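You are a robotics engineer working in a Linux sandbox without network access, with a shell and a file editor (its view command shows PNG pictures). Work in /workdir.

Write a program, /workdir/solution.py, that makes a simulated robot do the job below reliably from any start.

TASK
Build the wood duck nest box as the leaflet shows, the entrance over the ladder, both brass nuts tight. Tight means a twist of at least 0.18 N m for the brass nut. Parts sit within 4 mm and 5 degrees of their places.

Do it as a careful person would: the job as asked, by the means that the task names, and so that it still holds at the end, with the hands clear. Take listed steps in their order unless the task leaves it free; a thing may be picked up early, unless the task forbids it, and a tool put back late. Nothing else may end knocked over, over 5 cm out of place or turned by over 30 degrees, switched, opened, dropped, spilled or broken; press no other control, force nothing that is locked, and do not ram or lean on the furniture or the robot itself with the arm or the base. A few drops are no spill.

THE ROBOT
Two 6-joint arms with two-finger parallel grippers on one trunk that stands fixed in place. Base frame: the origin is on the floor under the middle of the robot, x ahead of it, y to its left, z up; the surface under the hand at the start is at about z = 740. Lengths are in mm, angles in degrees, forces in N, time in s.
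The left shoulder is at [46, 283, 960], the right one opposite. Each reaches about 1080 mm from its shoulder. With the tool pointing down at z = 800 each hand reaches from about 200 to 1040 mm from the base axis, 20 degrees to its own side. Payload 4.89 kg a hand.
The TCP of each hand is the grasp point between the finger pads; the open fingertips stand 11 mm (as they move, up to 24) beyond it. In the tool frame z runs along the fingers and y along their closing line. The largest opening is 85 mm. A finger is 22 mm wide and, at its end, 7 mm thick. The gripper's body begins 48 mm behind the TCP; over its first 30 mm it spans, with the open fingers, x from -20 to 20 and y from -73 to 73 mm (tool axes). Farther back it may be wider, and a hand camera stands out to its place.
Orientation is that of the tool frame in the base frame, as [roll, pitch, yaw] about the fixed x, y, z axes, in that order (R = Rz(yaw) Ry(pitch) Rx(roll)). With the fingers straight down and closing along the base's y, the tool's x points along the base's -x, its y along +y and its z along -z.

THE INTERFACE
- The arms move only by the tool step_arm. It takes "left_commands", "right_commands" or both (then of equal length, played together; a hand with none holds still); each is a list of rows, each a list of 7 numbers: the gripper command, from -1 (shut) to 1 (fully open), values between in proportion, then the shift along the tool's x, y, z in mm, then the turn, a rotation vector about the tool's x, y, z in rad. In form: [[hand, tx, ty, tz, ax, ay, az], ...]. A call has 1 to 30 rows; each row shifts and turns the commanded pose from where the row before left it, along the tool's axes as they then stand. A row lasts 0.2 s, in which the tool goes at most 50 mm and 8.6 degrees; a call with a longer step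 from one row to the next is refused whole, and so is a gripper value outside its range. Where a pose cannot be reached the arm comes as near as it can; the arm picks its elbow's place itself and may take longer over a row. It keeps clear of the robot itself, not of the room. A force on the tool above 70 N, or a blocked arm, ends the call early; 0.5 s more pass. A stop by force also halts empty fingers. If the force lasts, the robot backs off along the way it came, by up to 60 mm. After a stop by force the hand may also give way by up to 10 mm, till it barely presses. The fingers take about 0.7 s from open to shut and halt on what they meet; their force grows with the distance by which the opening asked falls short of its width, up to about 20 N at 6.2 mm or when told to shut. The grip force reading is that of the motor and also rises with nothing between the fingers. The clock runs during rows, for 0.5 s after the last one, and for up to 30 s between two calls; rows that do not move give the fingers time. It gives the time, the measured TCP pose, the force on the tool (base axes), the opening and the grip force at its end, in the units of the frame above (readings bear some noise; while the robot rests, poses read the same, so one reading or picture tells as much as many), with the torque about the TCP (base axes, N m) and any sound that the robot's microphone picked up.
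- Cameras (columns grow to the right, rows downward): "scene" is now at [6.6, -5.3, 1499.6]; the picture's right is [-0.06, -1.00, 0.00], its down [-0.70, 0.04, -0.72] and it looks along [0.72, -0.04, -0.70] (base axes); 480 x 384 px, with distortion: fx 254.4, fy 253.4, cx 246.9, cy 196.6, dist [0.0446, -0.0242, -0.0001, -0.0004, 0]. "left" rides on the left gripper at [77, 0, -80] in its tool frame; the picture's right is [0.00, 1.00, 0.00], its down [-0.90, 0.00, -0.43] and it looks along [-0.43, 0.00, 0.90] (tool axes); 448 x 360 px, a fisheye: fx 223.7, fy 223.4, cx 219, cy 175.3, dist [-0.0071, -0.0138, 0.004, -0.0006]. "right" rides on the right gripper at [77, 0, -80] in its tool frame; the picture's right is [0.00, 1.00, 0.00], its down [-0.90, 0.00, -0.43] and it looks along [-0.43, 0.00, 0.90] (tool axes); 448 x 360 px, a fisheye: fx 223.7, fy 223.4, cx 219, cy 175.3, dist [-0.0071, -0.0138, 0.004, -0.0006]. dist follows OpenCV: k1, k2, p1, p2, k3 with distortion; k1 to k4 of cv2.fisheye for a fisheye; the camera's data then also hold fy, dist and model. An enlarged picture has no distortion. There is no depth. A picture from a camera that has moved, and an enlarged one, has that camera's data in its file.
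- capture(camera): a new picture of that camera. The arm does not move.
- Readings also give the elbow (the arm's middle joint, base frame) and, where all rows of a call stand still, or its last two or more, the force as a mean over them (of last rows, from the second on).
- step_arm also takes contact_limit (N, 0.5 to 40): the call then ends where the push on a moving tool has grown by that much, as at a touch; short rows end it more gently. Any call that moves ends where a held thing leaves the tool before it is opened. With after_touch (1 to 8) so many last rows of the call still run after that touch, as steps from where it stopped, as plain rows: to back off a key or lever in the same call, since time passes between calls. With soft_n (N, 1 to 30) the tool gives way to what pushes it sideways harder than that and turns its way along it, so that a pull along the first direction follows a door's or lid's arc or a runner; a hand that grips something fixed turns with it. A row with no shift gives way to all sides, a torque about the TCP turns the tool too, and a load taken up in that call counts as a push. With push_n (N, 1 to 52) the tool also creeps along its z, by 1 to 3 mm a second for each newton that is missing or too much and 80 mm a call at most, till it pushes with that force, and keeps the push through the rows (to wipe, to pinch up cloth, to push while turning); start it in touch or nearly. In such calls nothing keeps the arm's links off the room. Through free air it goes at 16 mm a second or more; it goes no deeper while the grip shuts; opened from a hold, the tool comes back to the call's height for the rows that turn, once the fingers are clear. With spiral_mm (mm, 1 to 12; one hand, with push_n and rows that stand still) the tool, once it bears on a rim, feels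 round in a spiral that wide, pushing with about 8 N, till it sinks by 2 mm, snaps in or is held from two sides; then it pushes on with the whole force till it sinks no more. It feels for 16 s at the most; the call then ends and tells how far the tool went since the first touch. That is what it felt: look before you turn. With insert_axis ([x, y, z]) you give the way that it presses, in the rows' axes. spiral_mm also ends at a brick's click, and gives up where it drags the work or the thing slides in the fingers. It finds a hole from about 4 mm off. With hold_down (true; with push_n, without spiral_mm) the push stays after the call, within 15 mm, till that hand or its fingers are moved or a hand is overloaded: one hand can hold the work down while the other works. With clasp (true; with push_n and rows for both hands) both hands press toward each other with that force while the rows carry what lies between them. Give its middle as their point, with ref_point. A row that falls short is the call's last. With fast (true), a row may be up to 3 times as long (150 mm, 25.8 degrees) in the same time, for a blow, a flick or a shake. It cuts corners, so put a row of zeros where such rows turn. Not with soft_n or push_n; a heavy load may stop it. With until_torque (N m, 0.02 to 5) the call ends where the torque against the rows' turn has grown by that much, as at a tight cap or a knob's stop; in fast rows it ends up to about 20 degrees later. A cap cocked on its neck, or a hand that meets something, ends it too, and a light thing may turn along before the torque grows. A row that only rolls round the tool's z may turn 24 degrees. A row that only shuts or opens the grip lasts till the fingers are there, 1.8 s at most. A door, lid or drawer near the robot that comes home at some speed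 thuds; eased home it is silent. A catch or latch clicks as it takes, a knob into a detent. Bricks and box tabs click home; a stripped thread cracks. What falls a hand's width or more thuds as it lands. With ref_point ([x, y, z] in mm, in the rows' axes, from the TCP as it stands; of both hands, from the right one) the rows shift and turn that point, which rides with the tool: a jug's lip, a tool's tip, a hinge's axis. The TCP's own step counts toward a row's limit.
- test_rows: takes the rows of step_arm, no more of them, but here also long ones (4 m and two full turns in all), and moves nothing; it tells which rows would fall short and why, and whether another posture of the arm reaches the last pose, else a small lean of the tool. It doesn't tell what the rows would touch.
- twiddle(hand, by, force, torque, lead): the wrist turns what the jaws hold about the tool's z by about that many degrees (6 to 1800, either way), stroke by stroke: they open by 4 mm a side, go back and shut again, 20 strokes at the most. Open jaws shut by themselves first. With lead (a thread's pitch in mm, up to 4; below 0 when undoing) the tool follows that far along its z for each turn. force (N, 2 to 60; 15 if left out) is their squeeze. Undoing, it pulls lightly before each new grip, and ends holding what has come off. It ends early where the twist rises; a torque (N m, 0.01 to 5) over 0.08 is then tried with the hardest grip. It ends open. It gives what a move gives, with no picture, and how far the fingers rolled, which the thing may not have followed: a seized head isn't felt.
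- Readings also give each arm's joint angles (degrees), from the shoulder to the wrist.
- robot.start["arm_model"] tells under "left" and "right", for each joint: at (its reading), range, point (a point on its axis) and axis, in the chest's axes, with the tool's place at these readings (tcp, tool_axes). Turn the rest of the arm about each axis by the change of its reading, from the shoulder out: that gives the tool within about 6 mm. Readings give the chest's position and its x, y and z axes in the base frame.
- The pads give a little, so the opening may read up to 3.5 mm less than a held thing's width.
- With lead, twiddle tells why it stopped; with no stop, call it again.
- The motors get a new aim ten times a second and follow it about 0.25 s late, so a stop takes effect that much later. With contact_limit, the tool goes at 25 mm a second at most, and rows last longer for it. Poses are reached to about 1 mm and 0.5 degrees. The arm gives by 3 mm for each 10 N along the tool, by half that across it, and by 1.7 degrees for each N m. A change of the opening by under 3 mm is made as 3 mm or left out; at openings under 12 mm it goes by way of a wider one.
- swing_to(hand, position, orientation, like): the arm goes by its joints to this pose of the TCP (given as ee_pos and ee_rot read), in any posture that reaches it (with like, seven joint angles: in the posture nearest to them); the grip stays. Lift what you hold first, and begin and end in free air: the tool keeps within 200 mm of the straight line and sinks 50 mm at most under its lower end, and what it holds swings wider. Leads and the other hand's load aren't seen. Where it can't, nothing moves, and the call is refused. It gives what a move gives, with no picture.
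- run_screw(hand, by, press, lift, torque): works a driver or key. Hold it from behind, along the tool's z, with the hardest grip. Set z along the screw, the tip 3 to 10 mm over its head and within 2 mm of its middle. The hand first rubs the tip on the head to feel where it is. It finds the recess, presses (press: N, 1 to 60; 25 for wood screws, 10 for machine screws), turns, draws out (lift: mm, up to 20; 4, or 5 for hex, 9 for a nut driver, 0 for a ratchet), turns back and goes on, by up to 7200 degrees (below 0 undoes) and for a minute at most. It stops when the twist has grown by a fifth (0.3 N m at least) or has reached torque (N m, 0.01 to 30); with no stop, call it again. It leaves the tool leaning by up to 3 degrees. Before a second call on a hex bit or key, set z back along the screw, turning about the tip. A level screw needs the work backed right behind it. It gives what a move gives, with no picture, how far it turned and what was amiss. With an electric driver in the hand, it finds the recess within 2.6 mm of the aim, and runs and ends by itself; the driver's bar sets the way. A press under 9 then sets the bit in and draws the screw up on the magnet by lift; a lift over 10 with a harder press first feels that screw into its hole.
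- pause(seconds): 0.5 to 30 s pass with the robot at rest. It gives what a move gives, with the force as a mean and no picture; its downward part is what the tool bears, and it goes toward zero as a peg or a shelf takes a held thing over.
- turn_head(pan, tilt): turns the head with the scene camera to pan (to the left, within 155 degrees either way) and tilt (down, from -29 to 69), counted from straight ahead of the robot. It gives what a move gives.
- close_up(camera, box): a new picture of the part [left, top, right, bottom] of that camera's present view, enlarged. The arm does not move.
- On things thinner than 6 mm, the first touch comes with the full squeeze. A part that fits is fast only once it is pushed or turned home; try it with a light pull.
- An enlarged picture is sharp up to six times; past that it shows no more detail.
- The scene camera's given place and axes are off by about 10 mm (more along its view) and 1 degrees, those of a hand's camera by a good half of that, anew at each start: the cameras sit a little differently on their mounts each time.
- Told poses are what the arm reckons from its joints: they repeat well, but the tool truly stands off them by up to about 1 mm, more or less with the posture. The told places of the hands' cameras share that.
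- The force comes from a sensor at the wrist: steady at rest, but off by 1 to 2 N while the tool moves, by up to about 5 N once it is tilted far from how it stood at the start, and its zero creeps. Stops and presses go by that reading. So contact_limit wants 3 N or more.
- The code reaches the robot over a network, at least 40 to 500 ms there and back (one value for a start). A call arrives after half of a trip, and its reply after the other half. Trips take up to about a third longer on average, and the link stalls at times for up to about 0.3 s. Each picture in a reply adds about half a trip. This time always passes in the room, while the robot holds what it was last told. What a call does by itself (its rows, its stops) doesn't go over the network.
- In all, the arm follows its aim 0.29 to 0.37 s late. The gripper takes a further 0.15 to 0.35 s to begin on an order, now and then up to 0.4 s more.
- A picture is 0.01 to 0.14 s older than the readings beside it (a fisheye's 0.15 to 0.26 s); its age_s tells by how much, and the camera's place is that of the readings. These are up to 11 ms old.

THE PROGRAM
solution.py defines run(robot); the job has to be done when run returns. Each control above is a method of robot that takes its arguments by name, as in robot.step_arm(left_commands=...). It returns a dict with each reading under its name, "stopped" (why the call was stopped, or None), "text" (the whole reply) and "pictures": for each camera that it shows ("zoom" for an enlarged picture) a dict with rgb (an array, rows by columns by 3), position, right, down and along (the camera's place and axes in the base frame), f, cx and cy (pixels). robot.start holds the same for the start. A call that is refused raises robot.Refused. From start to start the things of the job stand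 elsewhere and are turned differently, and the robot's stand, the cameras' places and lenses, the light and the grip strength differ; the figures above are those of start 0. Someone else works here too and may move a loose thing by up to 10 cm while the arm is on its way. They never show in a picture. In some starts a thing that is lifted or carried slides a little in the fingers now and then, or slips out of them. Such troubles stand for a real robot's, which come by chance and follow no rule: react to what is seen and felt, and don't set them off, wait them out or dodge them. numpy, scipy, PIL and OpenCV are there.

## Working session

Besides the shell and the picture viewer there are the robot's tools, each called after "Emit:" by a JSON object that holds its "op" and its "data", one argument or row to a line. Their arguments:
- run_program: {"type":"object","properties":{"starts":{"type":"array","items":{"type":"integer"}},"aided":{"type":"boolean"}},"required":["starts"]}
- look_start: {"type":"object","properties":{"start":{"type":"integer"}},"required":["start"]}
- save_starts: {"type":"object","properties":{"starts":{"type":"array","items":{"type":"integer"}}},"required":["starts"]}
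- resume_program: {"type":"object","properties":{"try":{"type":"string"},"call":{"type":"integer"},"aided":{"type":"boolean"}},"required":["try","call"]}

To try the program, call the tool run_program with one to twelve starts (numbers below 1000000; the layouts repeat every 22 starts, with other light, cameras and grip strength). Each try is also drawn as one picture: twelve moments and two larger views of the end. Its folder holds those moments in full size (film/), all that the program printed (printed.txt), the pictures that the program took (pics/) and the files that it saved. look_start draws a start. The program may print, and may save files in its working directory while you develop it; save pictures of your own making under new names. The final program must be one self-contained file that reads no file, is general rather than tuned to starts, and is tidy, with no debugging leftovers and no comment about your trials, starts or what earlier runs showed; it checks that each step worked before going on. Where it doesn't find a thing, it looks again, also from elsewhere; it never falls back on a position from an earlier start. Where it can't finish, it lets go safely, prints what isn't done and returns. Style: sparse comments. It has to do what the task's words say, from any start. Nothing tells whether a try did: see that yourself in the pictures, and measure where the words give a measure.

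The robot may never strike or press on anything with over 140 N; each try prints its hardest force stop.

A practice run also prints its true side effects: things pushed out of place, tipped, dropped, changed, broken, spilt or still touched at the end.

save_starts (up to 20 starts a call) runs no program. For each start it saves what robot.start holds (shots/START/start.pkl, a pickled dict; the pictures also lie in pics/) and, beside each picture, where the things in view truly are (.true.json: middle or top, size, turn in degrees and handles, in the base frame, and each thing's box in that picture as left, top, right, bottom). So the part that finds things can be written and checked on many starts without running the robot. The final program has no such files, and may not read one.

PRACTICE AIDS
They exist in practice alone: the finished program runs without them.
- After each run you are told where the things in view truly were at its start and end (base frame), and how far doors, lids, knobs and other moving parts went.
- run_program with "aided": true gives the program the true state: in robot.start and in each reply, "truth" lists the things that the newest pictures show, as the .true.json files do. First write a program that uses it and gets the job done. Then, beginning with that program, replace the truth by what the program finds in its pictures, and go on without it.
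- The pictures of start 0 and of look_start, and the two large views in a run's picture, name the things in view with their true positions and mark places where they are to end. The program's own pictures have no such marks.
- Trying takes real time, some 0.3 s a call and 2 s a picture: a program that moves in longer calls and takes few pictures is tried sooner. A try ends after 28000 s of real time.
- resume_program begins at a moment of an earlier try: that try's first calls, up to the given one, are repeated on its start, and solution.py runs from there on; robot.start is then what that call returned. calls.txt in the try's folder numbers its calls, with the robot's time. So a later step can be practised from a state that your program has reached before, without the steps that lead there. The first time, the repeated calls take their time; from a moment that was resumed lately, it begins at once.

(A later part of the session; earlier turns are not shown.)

```bash
cd /workdir; cat src/d_finding.py
```

```text
# ---------------------------------------------------------------- finding things by their colour

# Ranges of red over green, green over blue and brightness (logarithms), counted from the table's.
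COLOURS = {
    "table": ((-0.06, 0.07), (-0.06, 0.09), (-1.2, 0.18)),
    "paper": ((-0.12, 0.02), (-0.14, 0.05), (0.15, 2.0)),
    "cedar": ((0.21, 0.8), (0.2, 1.3), (-2.0, 0.45)),
    "green": ((-0.45, -0.07), (0.1, 0.7), (-2.0, 0.2)),
    "pale": ((-0.08, 0.2), (0.07, 0.42), (-0.05, 2.0)),
    "brass": ((-0.08, 0.28), (0.38, 1.8), (-0.6, 0.7)),
}
CELL, LEAFLET = 3.0, 440.0


def hues(view, uv):
    t = view.sample(uv)
    return np.stack([t[..., 0] - t[..., 1], t[..., 1] - t[..., 2], t[..., 1]], -1)


def coloured(view, uv, colour):
    low, high = np.array(COLOURS[colour]).T
    c = hues(view, uv) - view.camera.grey
    return ((c > low) & (c < high)).all(-1)


def grid(area, z, cell=CELL):
    x, y = np.meshgrid(np.arange(area[0], area[1], cell), np.arange(area[2], area[3], cell))
    return np.stack([x, y, np.full_like(x, z)], -1)


def learn_grey(views, area):
    """The commonest dull colour on the table is the table's."""
    seen = []
    for view in views:
        uv = view.project(grid(area, TABLE, 8.0))
        seen.append(hues(view, uv)[view.inside(uv)])
    c = np.concatenate(seen)
    c = c[(np.abs(c[:, :2] - 0.09) < 0.2).all(1) & (c[:, 2] > 4.3)]
    tries = c[::len(c) // 60 + 1]
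    grey = max(tries, key=lambda g: (np.abs(c - g) < (0.03, 0.03, 0.15)).all(1).sum())
    views[0].camera.grey = np.median(c[(np.abs(c - grey) < (0.05, 0.05, 0.3)).all(1)], axis=0)


def chart(views, P, colour, others):
    """For a grid of points: 1 where the colour shows, -1 where another does, 0 where nothing is seen."""
    total, count = np.zeros(P.shape[:2]), np.zeros(P.shape[:2])
    for view in views:
        uv = view.project(P)
        seen = view.inside(uv) & ~view.covered(uv, others)
        total += seen * np.where(coloured(view, uv, colour), 1, -1)
        count += seen
    return (total / np.maximum(count, 1)).astype(np.float32)


def blobs(views, area, kind, others, count=3):
    """The likeliest poses on the table for a flat thing of that kind, with their scores."""
    a, b = kind.half
    margin = math.hypot(a, b) + 15
    P = grid(np.add(area, (-margin, margin, -margin, margin)), TABLE + kind.level)
    image = chart(views, P, kind.colour, others)
    x, y = np.meshgrid(*[steps(margin, CELL)] * 2)
    yaws = [0.0] if kind.period == 0 else np.arange(0, 90 if a == b else 180, 5.0)
    scores = []
    for yaw in yaws:
        c, s = math.cos(math.radians(yaw)), math.sin(math.radians(yaw))
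        out = np.maximum(np.abs(c * x + s * y) - a, np.abs(c * y - s * x) - b) if kind.period else np.hypot(x, y) - a
        core, ring = out < -1, (out > 3) & (out < 14)
        scores.append(cv2.filter2D(image, -1, (core / core.sum() - ring / ring.sum()).astype(np.float32) / 2))
    score, which = np.max(scores, 0), np.argmax(scores, 0)
    score[(P[..., 0] < area[0]) | (P[..., 0] > area[1]) | (P[..., 1] < area[2]) | (P[..., 1] > area[3])] = 0
    found = []
    while len(found) < count and score.max() > 0.2:
        at = np.unravel_index(score.argmax(), score.shape)
        found.append((flat(*P[at][:2], TABLE, yaws[which[at]]), float(score[at])))
        score[np.linalg.norm(P - P[at], axis=-1) < 1.6 * b] = 0
    return found


LYING = [8, 8, 0, 0, 0, 4]


def settle(views, body, others, extent, turn):
    """Fits a body that lies flat near its present pose; gives the share of its edges found and their number."""
    view = max(views, key=lambda v: len(edge_points(v, body, others)[0]))
    if extent > 3:
        sweep(view, body, others, x=steps(extent, 2), y=steps(extent, 2), yaw=steps(turn, 1.5))
    return fit(views, {body: np.multiply(LYING, [1, 1, 1, 1, 1, turn > 0])}, others, reach=3.5)[body]


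def borne_out(views, body, others):
    """Whether a fair part of the body is seen to hide the table, and it cuts into nothing else."""
    a, b = body.kind.half
    P = apply(body.pose, grid((-0.7 * a, 0.71 * a, -0.7 * b, 0.71 * b), body.kind.level, 0.2 * b))
    bare = chart(views, P, "table", others)
    solids = Boxes.join([Boxes.of(other.shape, other.pose) for other in others])
    return ((bare < 0).mean() > max(0.25, 2 * (bare > 0).mean())
            and Boxes.of(body.shape, body.pose[None]).distance(solids)[0] > -3)


def find(views, area, kind, others):
    """The body of that kind that is best borne out by colour and edges, or None."""
    best, merit = None, 0.0
    candidates = blobs(views, area, kind, others)
    for pose, score in candidates:
        if score < 0.7 * candidates[0][1]:
            break
        for turn in range(0, kind.period or 1, 90 if kind.half[0] == kind.half[1] else 180):
            body = Body(kind.name, kind.shape, pose @ rot("z", turn), kind)
            share, count = settle(views, body, others, kind.half[1] / 8 + 5, 4.5 * (kind.period > 0))
            if share > 0.55 and count > 12 and share + score > merit and borne_out(views, body, others):
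                best, merit = body, share + score
    return best


def longest_run(values):
    """Start and end of the stretch with the greatest sum."""
    total = np.r_[0, np.cumsum(values)]
    end = int((total - np.minimum.accumulate(total)).argmax())
    return int(total[:end + 1].argmin()), end - 1


def find_table(views, area, others):
    """The table top's bounds: near, far, right, left."""
    P = grid(area, TABLE)
    image = chart(views, P, "table", others)
    right, left = longest_run(image[:, image.shape[1] // 3:2 * image.shape[1] // 3].sum(1))
    near, far = longest_run(image[right:left + 1].sum(0))
    return P[0, near, 0], P[0, far, 0], P[right, 0, 1], P[left, 0, 1]


def find_leaflet(views, area, others):
    """A block behind the leaflet's lower edge, or None."""
    P = grid(area, TABLE)
    paper = (chart(views, P, "paper", others) > 0).astype(np.uint8)
    paper = cv2.morphologyEx(cv2.morphologyEx(paper, cv2.MORPH_CLOSE, np.ones((5, 5))), cv2.MORPH_OPEN, np.ones((5, 5)))
    outlines = cv2.findContours(paper, cv2.RETR_EXTERNAL, cv2.CHAIN_APPROX_SIMPLE)[0]
    outline = max(outlines, key=cv2.contourArea, default=None)
    if outline is None or cv2.contourArea(outline) * CELL ** 2 < 5000:
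        return None
    hull = cv2.approxPolyDP(cv2.convexHull(outline), 2.5, True)[:, 0]
    corners = P[hull[:, 1], hull[:, 0]]
    a, b = max(zip(corners, np.roll(corners, 1, axis=0)), key=lambda e: e[1][1] - e[0][1])
    pose = flat(*a, math.degrees(math.atan2(a[0] - b[0], b[1] - a[1])))
    Q = apply(inv(pose), P[outline[:, 0, 1], outline[:, 0, 0]])
    ends = Q[Q[:, 0] < 50, 1]
    unseen = max(6, LEAFLET - np.ptp(ends))
    return Body("leaflet", cuboid((-6, ends.min() - unseen, 0), (200, ends.max() + unseen, 330)), pose)
```

```bash
cd /workdir; cat src/e_arms.py src/f_rig.py src/g_grips.py
```

```text
# ---------------------------------------------------------------- the arms' reach and bulk

UPPER, FORE, INSET, WRIST, TOOL = 425.0, 392.0, 134.0, 100.0, 242.0
FAR = 40.0


def dot(a, b):
    return (a * b).sum(-1)


class Boxes:
    """Oriented boxes: centres (..., 3), axes (..., 3, 3) and half sizes (..., 3)."""

    def __init__(self, centre, axes, half):
        self.centre, self.axes, self.half = centre, axes, np.broadcast_to(half, centre.shape)

    @classmethod
    def of(cls, shape, poses):
        M = poses[..., None, :, :] @ shape.poses
        return cls(M[..., :3, 3], M[..., :3, :3], shape.halves)

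    @classmethod
    def join(cls, parts):
        return cls(np.concatenate([p.centre for p in parts], -2), np.concatenate([p.axes for p in parts], -3),
                   np.concatenate([p.half for p in parts], -2))

    def within(self, poses):
        """The same boxes in the axes of the poses, one pose for each set."""
        back = poses[:, None, :3, :3].transpose(0, 1, 3, 2)
        return Boxes((back @ (self.centre - poses[:, None, :3, 3])[..., None])[..., 0], back @ self.axes, self.half)

    def extent(self):
        return (np.abs(self.axes) @ self.half[..., None])[..., 0]

    def distance(self, fixed):
        """For each set of these boxes, a lower bound of its distance from the fixed ones (FAR at most)."""
        out, own, other = np.full(len(self.centre), FAR), self.extent(), fixed.extent()
        low, high = (self.centre - own).min(0), (self.centre + own).max(0)
        a, b = np.nonzero(((low[:, None] < fixed.centre + other + FAR)
                           & (high[:, None] > fixed.centre - other - FAR)).all(-1))
        n, pair = np.nonzero((np.abs(self.centre[:, a] - fixed.centre[b]) < own[:, a] + other[b] + FAR).all(-1))
        a, b = a[pair], b[pair]
        A, ha, hb = self.axes[n, a].transpose(0, 2, 1), self.half[n, a], fixed.half[b]
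        R, t = A @ fixed.axes[b], (A @ (fixed.centre[b] - self.centre[n, a])[..., None])[..., 0]
        size, p, q = np.abs(R), [1, 2, 0], [2, 0, 1]
        faces = np.c_[np.abs(t) - ha - dot(size, hb[:, None]),
                      np.abs((R * t[..., None]).sum(1)) - hb - (size * ha[..., None]).sum(1)]
        edges = (np.abs(t[:, q, None] * R[:, p] - t[:, p, None] * R[:, q])
                 - ha[:, p, None] * size[:, q] - ha[:, q, None] * size[:, p]
                 - hb[:, None, p] * size[:, :, q] - hb[:, None, q] * size[:, :, p])
        edges = np.where(size < 0.999, edges / np.sqrt(np.maximum(1 - R * R, 1e-4)), -1e3)
        np.minimum.at(out, n, np.maximum(faces.max(1, initial=-1e3), edges.max((1, 2), initial=-1e3)))
        return out


class Arm:
    """Closed-form kinematics; the right arm is the mirror image of the left."""

    def __init__(self, hand, start):
        model = start["arm_model"][hand]
        self.mirror = np.array([1.0, SIDE[hand], 1.0])
        self.base = np.add(start["chest position"], model["point"][0])
        self.limits = np.delete(np.array(model["range"]), 2, axis=0)

    def joints(self, M):
        """Joint angles for tool poses, and the room left to the nearest limit (below 0: out of reach)."""
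        x, z = M[..., :3, 0] * self.mirror, M[..., :3, 2] * self.mirror
        W = (M[..., :3, 3] - self.base) * self.mirror - TOOL * z
        a = np.arctan2(W[..., 1], W[..., 0]) + np.arcsin(INSET / np.maximum(np.hypot(W[..., 0], W[..., 1]), INSET))
        u = np.stack([np.cos(a), np.sin(a), 0 * a], -1)
        n = np.cross(UP, u)
        e = unit(np.cross(z, n))
        P = W - WRIST * e
        span = np.hypot(dot(P, u), P[..., 2])
        bend = np.arccos(np.clip((span ** 2 - UPPER ** 2 - FORE ** 2) / (2 * UPPER * FORE), -1, 1))
        lift = np.arctan2(dot(P, u), P[..., 2]) - np.arctan2(FORE * np.sin(bend), UPPER + FORE * np.cos(bend))
        q = np.degrees(np.stack([-a, lift, bend, lift + bend - np.arctan2(dot(e, u), e[..., 2]),
                                 np.arccos(np.clip(-dot(z, n), -1, 1)),
                                 np.arctan2(dot(np.cross(e, x), z), -dot(e, x))], -1))
        q[..., 3] = wrap(q[..., 3] - 13.5) + 103.5
        room = np.minimum(q - self.limits[:, 0], self.limits[:, 1] - q).min(-1)
        return q, np.min([room, UPPER + FORE - span, 70 - np.abs(q[..., 4] - 90), span - 250], axis=0)

    def chain(self, q):
        q = np.radians(q)[..., None]
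        u = np.concatenate([np.cos(q[..., 0, :]), -np.sin(q[..., 0, :]), 0 * q[..., 0, :]], -1)
        n, slope = np.cross(UP, u), np.cumsum(q[..., 1:4, :] * [[1], [1], [-1]], axis=-2) + [[0], [0], [np.pi / 2]]
        upper, fore, e = (np.sin(slope[..., k, :]) * u + np.cos(slope[..., k, :]) * UP for k in range(3))
        z = np.sin(q[..., 4, :]) * np.cross(n, e) - np.cos(q[..., 4, :]) * n
        x = np.sin(q[..., 5, :]) * np.cross(z, e) - np.cos(q[..., 5, :]) * e
        return [v * self.mirror for v in (n, upper, fore, e, z, x)]

    def tool(self, q):
        n, upper, fore, e, z, x = self.chain(q)
        M = np.zeros(q.shape[:-1] + (4, 4))
        tcp = self.base + UPPER * upper + FORE * fore - INSET * n + WRIST * e + TOOL * z
        M[..., :3, :], M[..., 3, 3] = np.stack([x, np.cross(z, x), z, tcp], -1), 1
        return M

    def links(self, q):
        n, upper, fore, e, z, _ = self.chain(q)
        elbow = self.base + UPPER * upper
        end = elbow + FORE * fore
        bars = [(self.base - 138 * n, upper, n, -60, UPPER + 60, 62), (elbow, fore, n, -60, FORE, 50),
                (end, -n, fore, -60, INSET + 45, 44), (end - INSET * n, e, n, -62, WRIST + 45, 44),
                (end - INSET * n + WRIST * e, z, e, -62, 105, 42)]
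        return Boxes(np.stack([p + d * (a + b) / 2 for p, d, _, a, b, _ in bars], -2),
                     np.stack([np.stack([d, s, np.cross(d, s)], -1) for _, d, s, *_ in bars], -3),
                     np.array([((b - a) / 2, r, r) for *_, a, b, r in bars]))


def shortest(graph, first, last):
    length, before = dijkstra(graph, indices=first, return_predecessors=True)
    if not np.isfinite(length[last]):
        return None
    nodes = [last]
    while nodes[0] != first:
        nodes.insert(0, before[nodes[0]])
    return nodes


def between(A, B, count):
    """Poses on the straight way from A to B, both included."""
    part = np.linspace(0, 1, count + 1)[:, None] if np.isscalar(count) else np.asarray(count)[:, None]
    v, M = untwist(inv(A) @ B), np.tile(np.eye(4), (len(part), 1, 1))
    M[:, :3, :3], M[:, :3, 3] = Rotation.from_rotvec(np.radians(v[3:]) * part).as_matrix(), v[:3] * part
    return A @ M


def strides(poses):
    """Shift (mm) and turn (rotation vector, rad) from each pose to the next, in the tool's axes."""
    back = poses[:-1, :3, :3].transpose(0, 2, 1)
    return np.c_[(back @ np.diff(poses[:, :3, 3], axis=0)[..., None])[..., 0],
                 Rotation.from_matrix(back @ poses[1:, :3, :3]).as_rotvec()]


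def paced(poses, step=45.0, turn=8.0):
    """Picks one pose for each row from a fine path, easing in and out."""
    v = strides(poses)
    effort = np.r_[0, np.cumsum(np.maximum(np.linalg.norm(v[:, :3], axis=1) / step,
                                           np.degrees(np.linalg.norm(v[:, 3:], axis=1)) / turn) + 1e-9)]
    count = math.ceil(effort[-1] + 0.9)
    speed = np.minimum(np.minimum(np.arange(count), np.arange(count)[::-1]) + 0.55, 1)
    at = np.interp(np.cumsum(speed) / speed.sum() * effort[-1], effort, np.arange(len(poses)))
    index = np.minimum(at.astype(int), len(poses) - 2)
    return np.array([between(poses[i], poses[i + 1], [t - i])[0] for i, t in zip(index, at)])


# ---------------------------------------------------------------- moving and looking

class Lost(Failed):
    """The part is no longer in the hand."""


class Rig:
    """The robot, with what is known of the things around it and in its hands."""

    def __init__(self, robot):
        self.robot, self.start, self.state = robot, robot.start, robot.start
        self.arms = {h: Arm(h, robot.start) for h in HANDS}
        self.cameras = {name: Camera(name) for name in HANDS + ("scene",)}
        self.opening = dict.fromkeys(HANDS, 85.0)
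        self.held = dict.fromkeys(HANDS)
        self.table = Body("table", solid(600, 900, -60, 0), shift(1100, 0, TABLE))
        self.things = []

    def call(self, name, **arguments):
        try:
            self.state = getattr(self.robot, name)(**arguments)
        except self.robot.Refused as why:
            raise Failed(f"{name} was refused: {why}") from why
        for hand in HANDS:
            if self.held[hand]:
                body, grip = self.held[hand]
                body.pose = self.tool(hand) @ inv(grip)
        return self.state["stopped"]

    def tool(self, hand):
        turn = Rotation.from_euler("xyz", self.state[f"{hand}_ee_rot"], degrees=True)
        return frame(turn.as_matrix(), self.state[f"{hand}_ee_pos"])

    def gap(self, hand):
        return self.state.get(f"{hand}_finger_gap")

    def force(self, hand):
        return np.array(self.state.get(f"{hand}_mean force", self.state[f"{hand}_wrist_force"]))

    # -- planning

    def bulk(self, hand, poses, gap, load=None):
        arm = self.arms[hand]
        parts = [arm.links(arm.joints(poses)[0]), Boxes.of(HAND_BODY + fingers_shape(gap), poses)]
        return Boxes.join(parts + ([Boxes.of(load[0].shape, poses @ inv(load[1]))] if load else []))

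    def obstacles(self, without=(), other_than=None):
        """The table and the things on it; with other_than, also the other arm."""
        parts = [Boxes.of(b.shape, b.pose) for b in [self.table] + self.things if b not in without]
        if other_than:
            hand = HANDS[other_than == "left"]
            parts.append(self.bulk(hand, self.tool(hand), self.gap(hand)))
        return Boxes.join(parts)

    def clearance(self, hand, poses, gap, obstacles, load=None):
        chunks = np.array_split(poses, len(poses) // 250 + 1)
        return np.concatenate([self.bulk(hand, c, gap, load).distance(obstacles) for c in chunks if len(c)] or [[]])

    def route(self, hand, start, goal, gap, load, obstacles):
        """A fine path of tool poses that keeps clear of the obstacles, or None."""
        arm = self.arms[hand]
        ends, room = arm.joints(np.array([start, goal]))
        if room[1] < 0:
            return None
        stations = np.array([
            shift(*(unit((arm.base - M[:3, 3]) * (1, 1, 0)) * pull + (0, side, up))) @ M
            for M in arm.tool(np.linspace(*ends, 3)) for up in (0, 50, 120, 220, 330, 450)
            for pull in (0, 90, 200, 330) for side in (0, 130 * arm.mirror[1])]
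            + [M @ shift(z=-back) for M in (start, goal) for back in (50, 100, 180)])
        q, room = arm.joints(stations)
        q = np.r_[ends, q[room > 3]]
        poses = arm.tool(q)
        free = self.clearance(hand, poses, gap, obstacles, load)
        if free[1] < 0:
            return None
        keep = np.r_[True, True, free[2:] > 22]
        q, tcp = q[keep], poses[keep, :3, 3]
        cost = np.maximum(np.linalg.norm(tcp[:, None] - tcp, axis=2) / 45, np.abs(q[:, None] - q).max(2) / 8) + 1.0
        legs = {}
        for _ in range(1200):
            nodes = shortest(cost, 0, 1)
            if nodes is None:
                break
            for i, j in zip(nodes, nodes[1:]):
                if (i, j) not in legs:
                    path = arm.tool(np.linspace(q[i], q[j], int(cost[i, j] * 3)))
                    away = np.linalg.norm(path[:, None, :3, 3] - tcp[:2], axis=2)
                    needed = np.minimum((free[:2] - 1.5 + 0.15 * np.maximum(away - 45, 0)).min(1), 20)
                    if (self.clearance(hand, path, gap, obstacles, load) < needed).any():
                        cost[i, j] = np.inf
                        cost[:, [i, j]] += 0.15
                        break
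                    legs[i, j] = path
            else:
                return [legs[leg] for leg in zip(nodes, nodes[1:])]
        return None

    # -- moving

    def play(self, hand, poses, opening=None, rest=0, **options):
        """Sends the tool through the poses, one a row; gives the reason if it was stopped."""
        if opening is not None:
            self.opening[hand] = opening
        moves = np.r_[strides(np.r_[[self.tool(hand)], poses]), np.zeros((rest, 6))]
        rows = [[self.opening[hand] / 42.5 - 1, *map(float, move)] for move in moves]
        for k in range(0, len(rows), 30):
            stopped = self.call("step_arm", **{f"{hand}_commands": rows[k:k + 30]}, **options)
            if self.held[hand] and (self.gap(hand) < 4 or "left the tool" in str(stopped)):
                body, self.held[hand] = self.held[hand][0], None
                raise Lost(f"the {body.name} slipped out of the {hand} hand")
            if stopped:
                return stopped
        return None

    def straight(self, start, goal, step=30.0):
        return paced(between(start, goal, 1), step, step / 5.5)

    def line(self, hand, goal, step=30.0, **options):
        return self.play(hand, self.straight(self.tool(hand), goal, step), **options)

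    def go(self, hand, goal, opening=None, by=(), rest=1):
        """Moves straight through the poses in by, then round all obstacles to the goal."""
        start, poses = self.tool(hand), []
        for pose in by:
            poses.append(self.straight(start, pose))
            start = pose
        load = self.held[hand]
        obstacles = self.obstacles([load[0]] if load else [], hand)
        legs = self.route(hand, start, goal, opening or self.gap(hand), load, obstacles)
        if legs is None:
            raise Failed(f"no clear way for the {hand} arm")
        poses += [paced(leg) for leg in legs]
        stopped = self.play(hand, np.concatenate(poses), opening, rest)
        if stopped:
            raise Failed(f"the {hand} arm was stopped on its way: {stopped}")

    def grip(self, hand, opening):
        self.opening[hand] = opening
        self.call("step_arm", **{f"{hand}_commands": [[opening / 42.5 - 1, 0, 0, 0, 0, 0, 0]]})
        return self.gap(hand)

    # -- looking

    def look(self, name, box=None):
        """A picture from that camera, or of a part of its view."""
        reply = self.robot.capture(camera=name) if box is None else self.robot.close_up(camera=name, box=box)
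        return View(reply["pictures"]["zoom" if box else name], self.cameras[name], self.gap(name))

    def look_at(self, name, points):
        view = self.expected(name)
        size, uv = np.array(view.rgb.shape[1::-1]), view.project(points)
        low, high = np.clip([uv.min(0) - 6, uv.max(0) + 6], 0, size)
        half = np.clip((high - low) / 2, 30, 125)
        middle = np.clip((low + high) / 2, half, size - half)
        return self.look(name, [int(v) for v in np.r_[middle - half, middle + half]])

    def expected(self, name, tool=None):
        """The geometry of that camera's whole view, now or with the tool at that pose."""
        view = View(self.start["pictures"][name], self.cameras[name], self.gap(name))
        if name in HANDS:
            view.own[0].pose = self.tool(name) if tool is None else tool
            view.told = view.own[0].pose @ CAMERA
        return view


# ---------------------------------------------------------------- ways to hold the parts

# poses: the tool's, in the part's axes; width: the part's, between the pads; opening: that of the approach
Grips = collections.namedtuple("Grips", "poses costs width opening")
HOVER = 55.0
Plan = collections.namedtuple("Plan", "hand grip goal")


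def in_sight(grip, marks):
    x, _, z = apply(inv(grip), marks).T
    return ((x > 22) & (x - 77 < 0.29 * (z + 80))).any()


def pinches(shape, width, opening, lowest, spots, tilts, yaws=(0, 180), marks=None):
    """Grips at the spots along x, with the fingertips down to lowest; best where the camera sees a mark."""
    poses, costs = [], []
    for x, yaw, tilt in itertools.product(spots, yaws, tilts):
        lean = math.radians(tilt)
        pose = (flat(x, 0, lowest + 6 * math.cos(lean) + 11 * abs(math.sin(lean)), yaw) @ rot("y", tilt) @ DOWN
                @ shift(z=6 - fingertip(width)))
        poses.append(pose)
        costs.append((x / 45) ** 2 + (marks is not None and not in_sight(pose, marks)) * 2.0)
    poses = np.array(poses)
    free = Boxes.of(fingers_shape(opening) + HAND_BODY, poses).distance(Boxes.of(shape, np.eye(4))) > 1
    return Grips(poses[free], np.array(costs)[free], width, opening)


def both_ends(x, z):
    return [(-x, 0, z), (x, 0, z)]


WALL_GRIPS = pinches(WALL_BOARD, THICK, 30, HEIGHT - 29, steps(66, 11), steps(42, 7), marks=both_ends(106, HEIGHT))
TOP_GRIPS = pinches(TOP_BOARD, THICK, 30, 35, steps(45, 3), steps(42, 7), marks=both_ends(106, 55))
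LADDER_GRIPS = pinches(LADDER.shape, 50, 66, 2.5, steps(75, 15), steps(60, 5), marks=[(-100, 0, 9)])
ROOF_GRIPS = pinches(ROOF.shape, 20, 38, 14.5, steps(40, 10), steps(42, 7), marks=both_ends(WALL + 6, 12))
BATTEN_GRIPS = pinches(BATTEN.shape, 44, 60, 2, steps(40, 10), steps(35, 7), marks=both_ends(WALL + 6, 12))
NUT_GRIPS = pinches(NUT.shape, 28, 42, 2, [0], steps(40, 5), range(0, 360, 15))
UPRIGHT_GRIPS = pinches(NUT.shape, 28, 46, 2, [0], [0], range(0, 360, 15))
RIM_GRIPS = pinches(board(HEIGHT / 2, False, True), THICK, 34, 22, steps(60, 20), steps(45, 15))
FLOOR_GRIPS = RIM_GRIPS._replace(
    poses=np.concatenate([flat(x, 0, PLATE, 90) @ RIM_GRIPS.poses for x in (-WALL, WALL)]),
    costs=np.tile(RIM_GRIPS.costs, 2))
```

```bash
cd /workdir; cat src/h_bench.py src/i_job.py
```

```text
# ---------------------------------------------------------------- the workbench

class Missing(Failed):
    """The part is not where it was seen."""


class Bench(Rig):
    """Finds, picks up and puts down the things on the table."""

    def __init__(self, robot):
        super().__init__(robot)
        self.lane, self.area, self.racks = None, None, {}

    def parts(self, kind):
        return [b for b in self.things if b.kind is kind]

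    def park(self, hand):
        home = shift(480, 620 * SIDE[hand], 1130) @ DOWN
        if apart(self.tool(hand), home)[0] > 10:
            self.go(hand, home)

    def call_up(self, hand):
        self.park(HANDS[hand == "left"])

    # -- looking round

    def survey(self):
        self.things = [Body("kit", solid(400, 900, 0, 170), shift(950, 0, TABLE))]
        for hand in HANDS:
            self.park(hand)
        scene = self.look("scene")
        racks = Body("racks", together(full_rack(s).at(shift(y=s * RACK_SIDE)) for s in (1, -1)), shift(740, 0, TABLE))
        sweep(scene, racks, x=steps(120, 4), y=steps(260, 4), yaw=steps(1.5, 1.5))
        sweep(scene, racks, x=steps(8, 4), y=steps(48, 4), z=steps(20, 10), yaw=steps(1.5, 0.75))
        fit([scene], {racks: [10, 10, 10, 1, 1, 1]})
        self.lane = shift(*racks.pose[:2, 3], TABLE)
        views = []
        for hand in HANDS:
            views += self.survey_rack(hand)
        racks.pose = self.lane = shift(*np.mean([self.racks[h].pose[:3, 3] for h in HANDS], axis=0))
        x, y = self.lane[:2, 3]
        zooms = [self.look_at("scene", apply(self.lane, rectangle(250, 230, 40).edges[:, 0] + (60, side, 0)))
                 for side in (0, 400, -400)]
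        calibrate(zooms, racks, [0.3, 0.3, 0, 0, 0, 0], extent=36)
        learn_grey(zooms, (x - 140, x + 460, y - 600, y + 600))
        hand = HANDS[int(y < 0)]
        self.go(hand, flat(x - 10, y, 1100, -90 * SIDE[hand]) @ DOWN)
        views += zooms + [self.look(hand, [99, 5, 339, 215])]
        self.things = [b for h in HANDS for b in [self.racks[h]] + self.racks[h].boards]
        self.area = x - 180, x + 510, y - 660, y + 660
        for kind in (FLOOR, ROOF, ROOF, BATTEN, LADDER, NUT, NUT):
            self.things.append(find(views, self.area, kind, self.things) or self.search(kind, self.lane))
        self.area = find_table([scene], (x - 340, x + 760, y - 850, y + 850), self.things)
        leaflet = find_leaflet([scene], (x + 160, x + 700, *self.area[2:]), self.things)
        self.things += [leaflet] if leaflet else []

    def survey_rack(self, hand):
        """Measures a rack with that hand's camera, and the camera's mount with it."""
        side, views = SIDE[hand], []
        for x, y, z, yaw, tilt, margin in ((-40, 260, 390, -90, 0, 0), (20, 335, 310, 0, 10, 10), (-20, 470, 390, 85, 0, 0)):
            self.go(hand, self.lane @ flat(x, side * y, z, side * yaw) @ rot("y", tilt) @ DOWN)
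            views.append(self.look(hand, [99 + margin, 20, 339 - margin, 220]))
        self.park(hand)
        rack = self.racks[hand] = Body("rack", full_rack(side), self.lane @ shift(y=side * RACK_SIDE))
        calibrate(views, rack, [20, 20, 0, 0, 0, 1], extent=39)
        x, y = self.lane[:2, 3]
        learn_grey(views, (x - 140, x + 460, y - 600, y + 600))
        rack.shape, rack.boards = RACK, [Body("wall board", WALL_BOARD, rack.pose @ slot(side, k)) for k in range(6)]
        rack.boards.append(Body("top board", TOP_BOARD, rack.pose @ slot(side, 6)))
        if hand == "left":
            rack.boards[0].name, rack.boards[0].shape = "entrance board", ENTRANCE
        return views

    def viewpoint(self, spot, used):
        """A hand and a pose from which its camera looks at the spot, away from the poses used."""
        ray = unit(CAMERA[:3, :3] @ (0, -0.3, 1))
        turns = np.array([rot("z", yaw) @ rot("y", tilt) @ DOWN for yaw in range(0, 360, 30) for tilt in (0, 15, -20)])
        tools = shift(*spot) @ turns @ shift(*(-CAMERA[:3, 3] - 380 * ray))
        eyes = (tools @ CAMERA)[:, :3, 3]
        near = sum((np.linalg.norm(eyes - eye, axis=1) < 130) * 10.0 for eye in used) - eyes[:, 2] / 50
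        costs = {hand: self.access(hand, tools, 0, 85, self.obstacles()) + near for hand in HANDS}
        hand = min(HANDS, key=lambda h: costs[h].min() + (apart(self.tool(h), shift(*spot))[0]) / 300)
        return (hand, tools[costs[hand].argmin()]) if np.isfinite(costs[hand].min()) else (None, None)

    def search(self, kind, around, body=None):
        """Looks for a thing from one place after another, beginning where it is expected."""
        others = [b for b in self.things if b is not body]
        near, far, right, left = self.area
        spots = [(x, y, TABLE) for x in (near + 130, near + 420) for y in np.linspace(right + 130, left - 130, 5)]
        spots.sort(key=lambda spot: np.linalg.norm(spot - around[:3, 3]))
        used = []
        for spot in [(*around[:2, 3], TABLE)] * 3 + spots:
            hand, pose = self.viewpoint(spot, used)
            if hand:
                self.call_up(hand)
                self.go(hand, pose)
                used.append((pose @ CAMERA)[:3, 3])
                found = find([self.look(hand, [99, 5, 339, 215])], self.area, kind, others)
                if found:
                    return found
        raise Failed(f"the {kind.name} was not found")

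    # -- choosing a grip

    def access(self, hand, tools, rise, gap, obstacles):
        """The cost of working at these tool poses and rising from them; inf where the arm can't."""
        way = np.array([shift(z=z) @ tools for z in np.linspace(0, rise, 1 + math.ceil(rise / 30))]
                       + [tools @ shift(z=-min(rise, HOVER))])
        room = self.arms[hand].joints(way)[1].min(0)
        cost, ok = np.full(len(tools), np.inf), room > 5
        if ok.any():
            free = self.clearance(hand, way[:, ok].reshape(-1, 4, 4), gap, obstacles).reshape(len(way), -1).min(0)
            bulk = self.bulk(hand, tools[ok], gap)
            height = (bulk.centre - bulk.extent())[:, :-len(fingers_shape(gap).poses), 2].min(1) - TABLE
            free = np.minimum(free, height - 5)
            cost[ok] = np.where(free > 2.5, 12 / room[ok] + 12 / np.maximum(free, 1), np.inf)
        return cost + 2.5 * (1 + tools[:, 2, 2])

    def plan(self, body, grips, goals, lift=HOVER, drop=HOVER, hands=HANDS):
        """The best way to carry the body to one of the goals, or None."""
        obstacles, options = self.obstacles([body, self.table]), []
        for hand in hands:
            costs = grips.costs + self.access(hand, body.pose @ grips.poses, lift, grips.opening, obstacles)
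            poses, costs = grips.poses[np.isfinite(costs)], costs[np.isfinite(costs)]
            for rank, goal in enumerate(goals):
                total = costs + self.access(hand, goal @ poses, drop, grips.opening, obstacles) + 0.02 * rank
                options += [(cost, Plan(hand, pose, goal)) for cost, pose in zip(total, poses) if cost < np.inf]
        return min(options, key=lambda option: option[0])[1] if options else None

    def free_spots(self, body, area, yaws, cell):
        """Poses on the table at which the body lies well clear of everything else, the roomiest first."""
        near, far, right, left = self.area
        poses = np.array([flat(*p, yaw) for p in grid(area, TABLE, cell).reshape(-1, 3) for yaw in yaws])
        room = Boxes.of(solid(*np.add(body.kind.half, 12), 0, 100), poses)
        low, high = (room.centre - room.extent())[:, 0], (room.centre + room.extent())[:, 0]
        free = np.min([room.distance(self.obstacles([body, self.table])), low[:, 0] - near, far - high[:, 0],
                       low[:, 1] - right, left - high[:, 1]], axis=0)
        return [poses[k] for k in np.argsort(-free.round(-1), kind="stable") if free[k] > 3]

    # -- handling

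    def outline(self, body):
        return apply(body.pose, body.shape.edges.reshape(-1, 3))

    def confirm(self, hand, body):
        """Measures the body from where the hand stands."""
        view = self.look_at(hand, self.outline(body))
        start = body.pose
        spread = [3, 3, 0, 0, 0, 1.5 * (body.kind is not NUT)] if body.kind else [1, 1, 0, 0, 0, 0.3]
        share, count = fit([view], {body: spread}, self.things, reach=4)[body]
        if share < 0.55 or count < 12:
            body.pose = start
            raise Missing(f"the {body.name} is not where it was")

    def take(self, body, grips, plan):
        hand = plan.hand
        self.call_up(hand)
        self.go(hand, shift(z=HOVER) @ body.pose @ plan.grip, grips.opening)
        self.confirm(hand, body)
        target = body.pose @ plan.grip
        self.line(hand, shift(z=HOVER - 22) @ target, 15)
        self.line(hand, target, 10, rest=1, contact_limit=6)
        if self.tool(hand)[2, 3] > target[2, 3] + 3 or abs(self.grip(hand, 0) - grips.width + 1) > 3.5:
            self.grip(hand, grips.opening)
            self.line(hand, shift(z=HOVER) @ self.tool(hand))
            raise Missing(f"the {hand} hand missed the {body.name}")
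        grip = inv(body.pose) @ self.tool(hand)
        grip[:3, 3] += grip[:3, 1] * ((plan.grip[:3, 3] - grip[:3, 3]) @ grip[:3, 1])
        self.held[hand] = body, grip

    def release(self, hand, opening, back=HOVER):
        self.held[hand] = None
        self.grip(hand, opening)
        self.line(hand, self.tool(hand) @ shift(z=-back), 20, rest=1)

    def set_down(self, hand, goal, opening):
        body, grip = self.held[hand]
        self.go(hand, shift(z=20) @ goal @ grip, by=[shift(z=HOVER) @ self.tool(hand)])
        self.line(hand, shift(z=-2) @ goal @ grip, 10, contact_limit=4)
        self.release(hand, opening)
        body.pose = goal
        self.confirm(hand, body)

    def persist(self, body, action):
        """Does the action; where the body has slipped or was moved, finds it anew and begins again."""
        for attempt in range(5):
            try:
                return action()
            except (Lost, Missing) as trouble:
                print(f"{trouble}: looking for it")
                body.pose = self.search(body.kind, body.pose, body).pose
        raise Failed(f"the {body.name} could not be handled")


# ---------------------------------------------------------------- the job

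WHOLE = [94, 10, 344, 260]
RIDGE = PLATE + 3.5 * HEIGHT
ON_END = frame(np.array([[0.0, 1, 0], [0, 0, 1], [1, 0, 0]])) @ shift(100, 0, -9)


def turns(kind):
    return range(0, 360, kind.period or 60)


def either_way(place):
    return [place, place @ rot("z", 180)]


class Job(Bench):
    """The box's axes are the floor's: the ladder and the entrance are on its +y side."""

    def __init__(self, robot):
        super().__init__(robot)
        self.box, self.pegs, self.nuts = None, [], {}

    def steps(self):
        yield "finding the parts", self.begin
        yield "the ladder", self.ladder
        yield "bringing the floor within reach", lambda: self.slide(self.site())
        for layer in range(3):
            for hand in ("left", "right"):
                name = "front" if hand == "left" else "back"
                yield f"{name} wall {layer + 1}", functools.partial(self.wall, hand, layer)
            for hand in ("right", "left"):
                yield f"a side wall {layer + 1}", functools.partial(self.side_wall, hand, layer)
        for hand in HANDS:
            yield f"the {hand} top board", functools.partial(self.top_board, hand)
        for side in (1, -1):
            yield "a roof half", functools.partial(self.roof, side)
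        yield "the batten", self.batten
        for hand in ("right", "left"):
            yield f"the {hand} nut", functools.partial(self.nut, hand)

    # -- making room

    def begin(self):
        self.survey()
        self.box, = self.parts(FLOOR)
        self.nuts = dict(zip(HANDS, sorted(self.parts(NUT), key=lambda nut: -nut.pose[1, 3])))

    def put_aside(self, hand):
        """Takes a nut out of the lane, to lie beyond the rack on the side of the arm that will screw it on."""
        nut, y = self.nuts[hand], self.lane[1, 3]
        stud = apply(self.site(), (0, SIDE[hand] * WALL, 0))

        def plan():
            for side in np.copysign(1, stud[1]) * np.array([1, -1]):
                bounds = sorted(y + side * d for d in (520, 640))
                spots = self.free_spots(nut, (self.area[0] + 50, 940, *bounds), [0], 8)[:4]
                chosen = self.plan(nut, NUT_GRIPS, [s @ rot("z", a) for s in spots for a in turns(NUT)])
                if chosen:
                    return chosen
            return None

        def attempt():
            if abs(nut.pose[1, 3] - y) < 250:
                chosen = self.with_room(plan)
                self.take(nut, NUT_GRIPS, chosen)
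                self.set_down(chosen.hand, chosen.goal, NUT_GRIPS.opening)

        self.persist(nut, attempt)

    def with_room(self, plan):
        """Gives the plan; where there is none, first slides the floor to where there is one."""
        chosen, start = plan(), self.box.pose
        if chosen:
            return chosen
        poses = [self.lane @ flat(x, y, 0, yaw) for x in (120, 160, 200, 240) for y in (0, -30, 30)
                 for yaw in (0, 90, -90, 180)]
        for pose in sorted(poses, key=lambda p: np.dot(apart(start, p), (1, 2))):
            self.box.pose = pose
            chosen = plan()
            self.box.pose = start
            if chosen and self.slideway(pose) is not None:
                self.slide(pose)
                break
        chosen = plan()
        if chosen is None:
            raise Failed("no grip is within reach")
        return chosen

    def slideway(self, goal):
        """Poses by which the floor can slide to the goal, or None."""
        start = self.box.pose
        turn = wrap(yaw_of(goal) - yaw_of(start))
        yaws = yaw_of(start) + np.linspace(0, turn, 2 + int(abs(turn) / 6))
        spots = apply(self.lane, grid((-80, 330, -100, 101), 0, 10))
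        poses = np.array([rot("z", yaw) for yaw in yaws]) + np.zeros(spots.shape[:2] + (1, 1, 1))
        poses[..., :3, 3] = spots[:, :, None]
        obstacles = self.obstacles([self.box, self.table])
        free = np.array([Boxes.of(solid(125, 125, 0, 74), row.reshape(-1, 4, 4)).distance(obstacles) for row in poses])
        free = free.reshape(poses.shape[:3])
        cells, poses, free = np.argwhere(free > 3), poses[free > 3], free[free > 3]
        tree = cKDTree(cells)
        graph = tree.sparse_distance_matrix(tree, 1.8, output_type="coo_matrix")
        graph.data *= 1 + (14 / free[graph.col]) ** 2
        first, last = (int((np.linalg.norm(poses[:, :2, 3] - M[:2, 3], axis=1) + 15 * np.abs(cells[:, 2] - k)).argmin())
                       for M, k in ((start, 0), (goal, len(yaws) - 1)))
        nodes = shortest(graph, first, last)
        if nodes is None or apart(poses[first], start)[0] > 25 or apart(poses[last], goal)[0] > 25:
            return None
        way = np.r_[[[*start[:3, 3], yaws[0]]], np.c_[poses[nodes, :3, 3], yaws[cells[nodes, 2]]], [[*goal[:3, 3], yaws[-1]]]]
        for _ in range(3):
            way[1:-1] = (way[:-2] + way[1:-1] + way[2:]) / 3
        return np.array([flat(*pose) for pose in way])

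    def haul(self, path):
        """The grip that takes the floor furthest along the path, and the poses that it covers."""
        own, obstacles = Boxes.of(self.box.shape, np.eye(4)), self.obstacles([self.box, self.table])
        options, opening = [], FLOOR_GRIPS.opening
        for hand in HANDS:
            costs = FLOOR_GRIPS.costs + self.access(hand, path[0] @ FLOOR_GRIPS.poses, HOVER, opening, obstacles)
            for grip, cost in zip(FLOOR_GRIPS.poses[costs < np.inf], costs[costs < np.inf]):
                tools = path @ grip
                room = np.minimum(*(self.arms[hand].joints(shift(z=z) @ tools)[1] for z in (0, HOVER)))
                options.append((np.r_[room > 5, False].argmin() - 1.5 * cost, hand, grip, cost, room))
        best, merit = None, -np.inf
        for hope, hand, grip, cost, room in sorted(options, key=lambda option: -option[0]):
            if hope <= merit:
                break
            bulk = self.bulk(hand, path @ grip, opening)
            count = np.r_[(room > 5) & (bulk.distance(obstacles) > 8) & (bulk.within(path).distance(own) > 6), False].argmin()
            if count > 1 and count - 1.5 * cost > merit:
                best, merit = Plan(hand, grip, path[:count]), count - 1.5 * cost
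        return best

    def slide(self, goal):
        def attempt():
            path = self.slideway(goal)
            plan = None if path is None else self.haul(path)
            if plan is None:
                raise Failed("the floor can't be slid into place")
            self.take(self.box, FLOOR_GRIPS, plan)
            stopped = self.play(plan.hand, paced(plan.goal @ self.held[plan.hand][1], 14, 4), rest=1)
            self.release(plan.hand, FLOOR_GRIPS.opening)
            if stopped:
                raise Missing("the floor was held up")
            self.confirm(plan.hand, self.box)

        for _ in range(8):
            distance, angle = apart(self.box.pose, goal)
            if distance < 7 and angle < 3:
                return
            self.persist(self.box, attempt)
        raise Failed("the floor does not follow the hand")

    def site(self):
        y = self.lane[1, 3]
        return flat(self.area[0] + 115, y - np.clip(0.4 * y, 0, 36), TABLE, 0)

    def bring_near(self, body, grips, plan):
        """Gives the plan; where there is none, first lays the body where there is one."""
        for _ in range(4):
            chosen, start, relay = plan(), body.pose, None
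            if chosen:
                return chosen
            if body.kind and self.plan(body, grips, [start]):
                yaws = range(0, body.kind.period or 30, 30)
                spots = self.free_spots(body, (self.area[0], 1000, *self.area[2:]), yaws, 40)
                spots = sorted(spots, key=lambda spot: apart(spot, self.lane)[0])[:200]
                for spot in ([self.box.pose @ shift(-105, 0, RIDGE + 12)] if body.kind is NUT else []) + spots:
                    body.pose = spot
                    chosen = plan()
                    body.pose = start
                    relay = chosen and self.plan(body, grips, [spot @ rot("z", a) for a in turns(body.kind)])
                    if relay:
                        break
            if relay:
                self.take(body, grips, relay)
                self.set_down(relay.hand, relay.goal, grips.opening)
            elif body.kind is ROOF:
                self.draw(body)
        raise Failed(f"the {body.name} can't be brought to its place")

    def draw(self, body):
        """Presses on the roof half and draws it toward the robot."""
        obstacles, options = self.obstacles([body, self.table]), []
        for hand, side, x, tilt in itertools.product(HANDS, (0, 180), (-30, 0, 30), (20, 28, 36)):
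            touch = body.pose @ rot("z", side) @ shift(x, -42, 12 + 11 * math.sin(math.radians(tilt)))
            tool = touch @ rot("z", 90) @ rot("y", -tilt) @ DOWN @ shift(z=-fingertip(60))
            cost = self.access(hand, tool[None], 30, 60, obstacles)[0] + abs(x) / 30 + abs(tilt - 28) / 16
            for length, angle in itertools.product((40, 70, 100), (-30, 0, 30)):
                move = apply(rot("z", angle), unit((self.arms[hand].base - tool[:3, 3]) * (1, 1, 0))) * length
                slid = between(body.pose, shift(*move) @ body.pose, 5)
                if cost < np.inf and Boxes.of(body.shape, slid).distance(obstacles)[1:].min() > 15:
                    options.append((cost - length / 40 + abs(angle) / 60, hand, inv(body.pose) @ tool, move))
        if not options:
            raise Failed(f"the {body.name} is out of reach")
        _, hand, touch, move = min(options, key=lambda option: option[0])
        self.call_up(hand)
        self.go(hand, shift(z=30) @ body.pose @ touch, 60)
        self.confirm(hand, body)
        self.line(hand, shift(z=-6) @ body.pose @ touch, 10, contact_limit=5)
        self.press(hand, 8)
        self.line(hand, shift(*move) @ self.tool(hand), 6, push_n=8, insert_axis=self.downward(hand))
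        body.pose = shift(*move) @ body.pose
        self.line(hand, shift(z=HOVER) @ self.tool(hand), 20)
        self.line(hand, shift(z=HOVER) @ body.pose @ touch, 20, rest=1)
        self.confirm(hand, body)

    # -- building

    def downward(self, hand):
        return [float(v) for v in -self.tool(hand)[2, :3]]

    def press(self, hand, force, **options):
        return self.play(hand, [self.tool(hand)], rest=3, push_n=force, insert_axis=self.downward(hand), **options)

    def measure(self, hand):
        """Measures the held part and the box in one picture."""
        body, grip = self.held[hand]
        view = self.look(hand, WHOLE)
        across = np.abs(grip[:3, 1])
        spread = np.r_[2 - 1.3 * across, 0.4 + 1.6 * across]
        found = fit([view], {body: spread, self.box: [2.5, 2.5, 0, 0, 0, 1]}, self.things, reach=4)
        self.held[hand] = body, inv(body.pose) @ self.tool(hand)
        return found

    def seat(self, hand, place, entry):
        """Lowers the held part from the height where it enters; tells whether it went home."""
        body, grip = self.held[hand]
        goal = self.box.pose @ place
        self.line(hand, shift(z=entry + 6) @ goal @ grip, 10, rest=1)
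        self.line(hand, shift(z=-5) @ goal @ grip, 10, contact_limit=6)
        if body.pose[2, 3] - goal[2, 3] > 6:
            self.press(hand, 8, spiral_mm=3)
        return body.pose[2, 3] - goal[2, 3] < 6

    def install(self, body, grips, places, entry, lift=HOVER, aside=(0, 0), hands=HANDS):
        """Carries the body to one of the places (box axes) and makes it part of the box."""
        def plan():
            return self.plan(body, grips, [self.box.pose @ p for p in places], lift, max(entry + 15, HOVER), hands)

        def attempt():
            chosen = self.with_room(plan) if body.kind is LADDER else self.bring_near(body, grips, plan)
            hand, place = chosen.hand, inv(self.box.pose) @ chosen.goal
            self.take(body, grips, chosen)
            rise = lift
            for _ in range(3):
                over = self.box.pose @ shift(*aside, entry + 15) @ place
                self.go(hand, over @ self.held[hand][1], by=[shift(z=rise) @ self.tool(hand)])
                self.measure(hand)
                if self.seat(hand, place, entry):
                    break
                rise = over[2, 3] - body.pose[2, 3]
            else:
                raise Failed(f"the {body.name} does not go home")
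            self.release(hand, grips.opening)
            return self.check(hand, body, place)

        place = self.persist(body, attempt)
        self.things.remove(body)
        self.box.shape += body.shape.at(place)
        return place

    def check(self, hand, body, place):
        """Where the part sits in the box."""
        view = self.look(hand, WHOLE)
        body.pose = self.box.pose @ place
        found = fit([view], {body: [1.5, 1.5, 0.5, 0.5, 0.3, 0.5], self.box: [1.5, 1.5, 0, 0, 0, 0.5]}, self.things, reach=3)
        if found[body][0] < 0.4:
            raise Failed(f"the {body.name} is not seen in its place")
        return place

    def ladder(self):
        for hand in sorted(HANDS, key=lambda h: abs(self.nuts[h].pose[1, 3] - self.lane[1, 3])):
            self.put_aside(hand)
        places = [shift(0, SOCKET, PLATE) @ rot("z", turn) @ ON_END for turn in (0, 180)]
        self.install(self.parts(LADDER)[0], LADDER_GRIPS, places, 25)

    def next_board(self, hand, name):
        return next(b for b in self.racks[hand].boards if b in self.things and b.name == name)

    def wall(self, hand, layer):
        board = self.next_board(hand, "entrance board" if (hand, layer) == ("left", 2) else "wall board")
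        place = shift(0, SIDE[hand] * WALL, PLATE + layer * HEIGHT)
        self.install(board, WALL_GRIPS, either_way(place), 55, HEIGHT + 15, (0, 18 * SIDE[hand]), [hand])

    def side_wall(self, hand, layer):
        far = hand == ("left" if self.box.pose[1, 3] > 0 else "right")
        place = flat(WALL if far else -WALL, 0, PLATE + (layer + 0.5) * HEIGHT, 90)
        self.install(self.next_board(hand, "wall board"), WALL_GRIPS, either_way(place), 55, HEIGHT + 15, (-18, 0), [hand])

    def top_board(self, hand):
        place = shift(0, SIDE[hand] * WALL, PLATE + 3 * HEIGHT)
        self.install(self.next_board(hand, "top board"), TOP_GRIPS, either_way(place), 55, 70, (0, 18 * SIDE[hand]), [hand])

    def roof(self, side):
        lead = 1 if self.box.pose[1, 3] > 0 else -1
        half = max(self.parts(ROOF), key=lambda roof: lead * roof.pose[1, 3])
        self.install(half, ROOF_GRIPS, either_way(flat(side * DOWEL, 0, RIDGE, 90)), 18, HOVER, (10 * side, 0))

    def batten(self):
        self.install(self.parts(BATTEN)[0], BATTEN_GRIPS, either_way(flat(0, 0, RIDGE + 12, 90)), 25)

    def nut(self, hand):
        nut, place = self.nuts[hand], shift(0, SIDE[hand] * WALL, RIDGE + STUD)

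        def plan():
            return self.plan(nut, UPRIGHT_GRIPS, [self.box.pose @ place @ rot("z", a) for a in turns(NUT)], drop=8)

        def attempt():
            chosen = self.bring_near(nut, UPRIGHT_GRIPS, plan)
            hand, goal = chosen.hand, inv(self.box.pose) @ chosen.goal
            self.take(nut, UPRIGHT_GRIPS, chosen)
            tool = chosen.goal @ self.held[hand][1]
            inward = unit((self.arms[hand].base - tool[:3, 3]) * (1, 1, 0))
            self.go(hand, shift(*(20 * inward + 18 * UP)) @ tool, by=[shift(z=HOVER) @ self.tool(hand)])
            self.measure(hand)
            self.screw(hand, goal)

        self.persist(nut, attempt)

    def screw(self, hand, place):
        nut, grip = self.held[hand]
        self.line(hand, shift(z=4) @ self.box.pose @ place @ grip, 10, rest=1)
        self.look(hand, WHOLE)
        self.line(hand, shift(z=-12) @ self.box.pose @ place @ grip, 5, contact_limit=4)
        self.press(hand, 8, spiral_mm=2)
        self.look(hand, WHOLE)
        self.held[hand] = None
        for _ in range(4):
            stopped = self.call("twiddle", hand=hand, by=1800, lead=1, torque=0.3)
            self.look(hand, WHOLE)
        self.release(hand, 50, 25)
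        self.look(hand, WHOLE)
```

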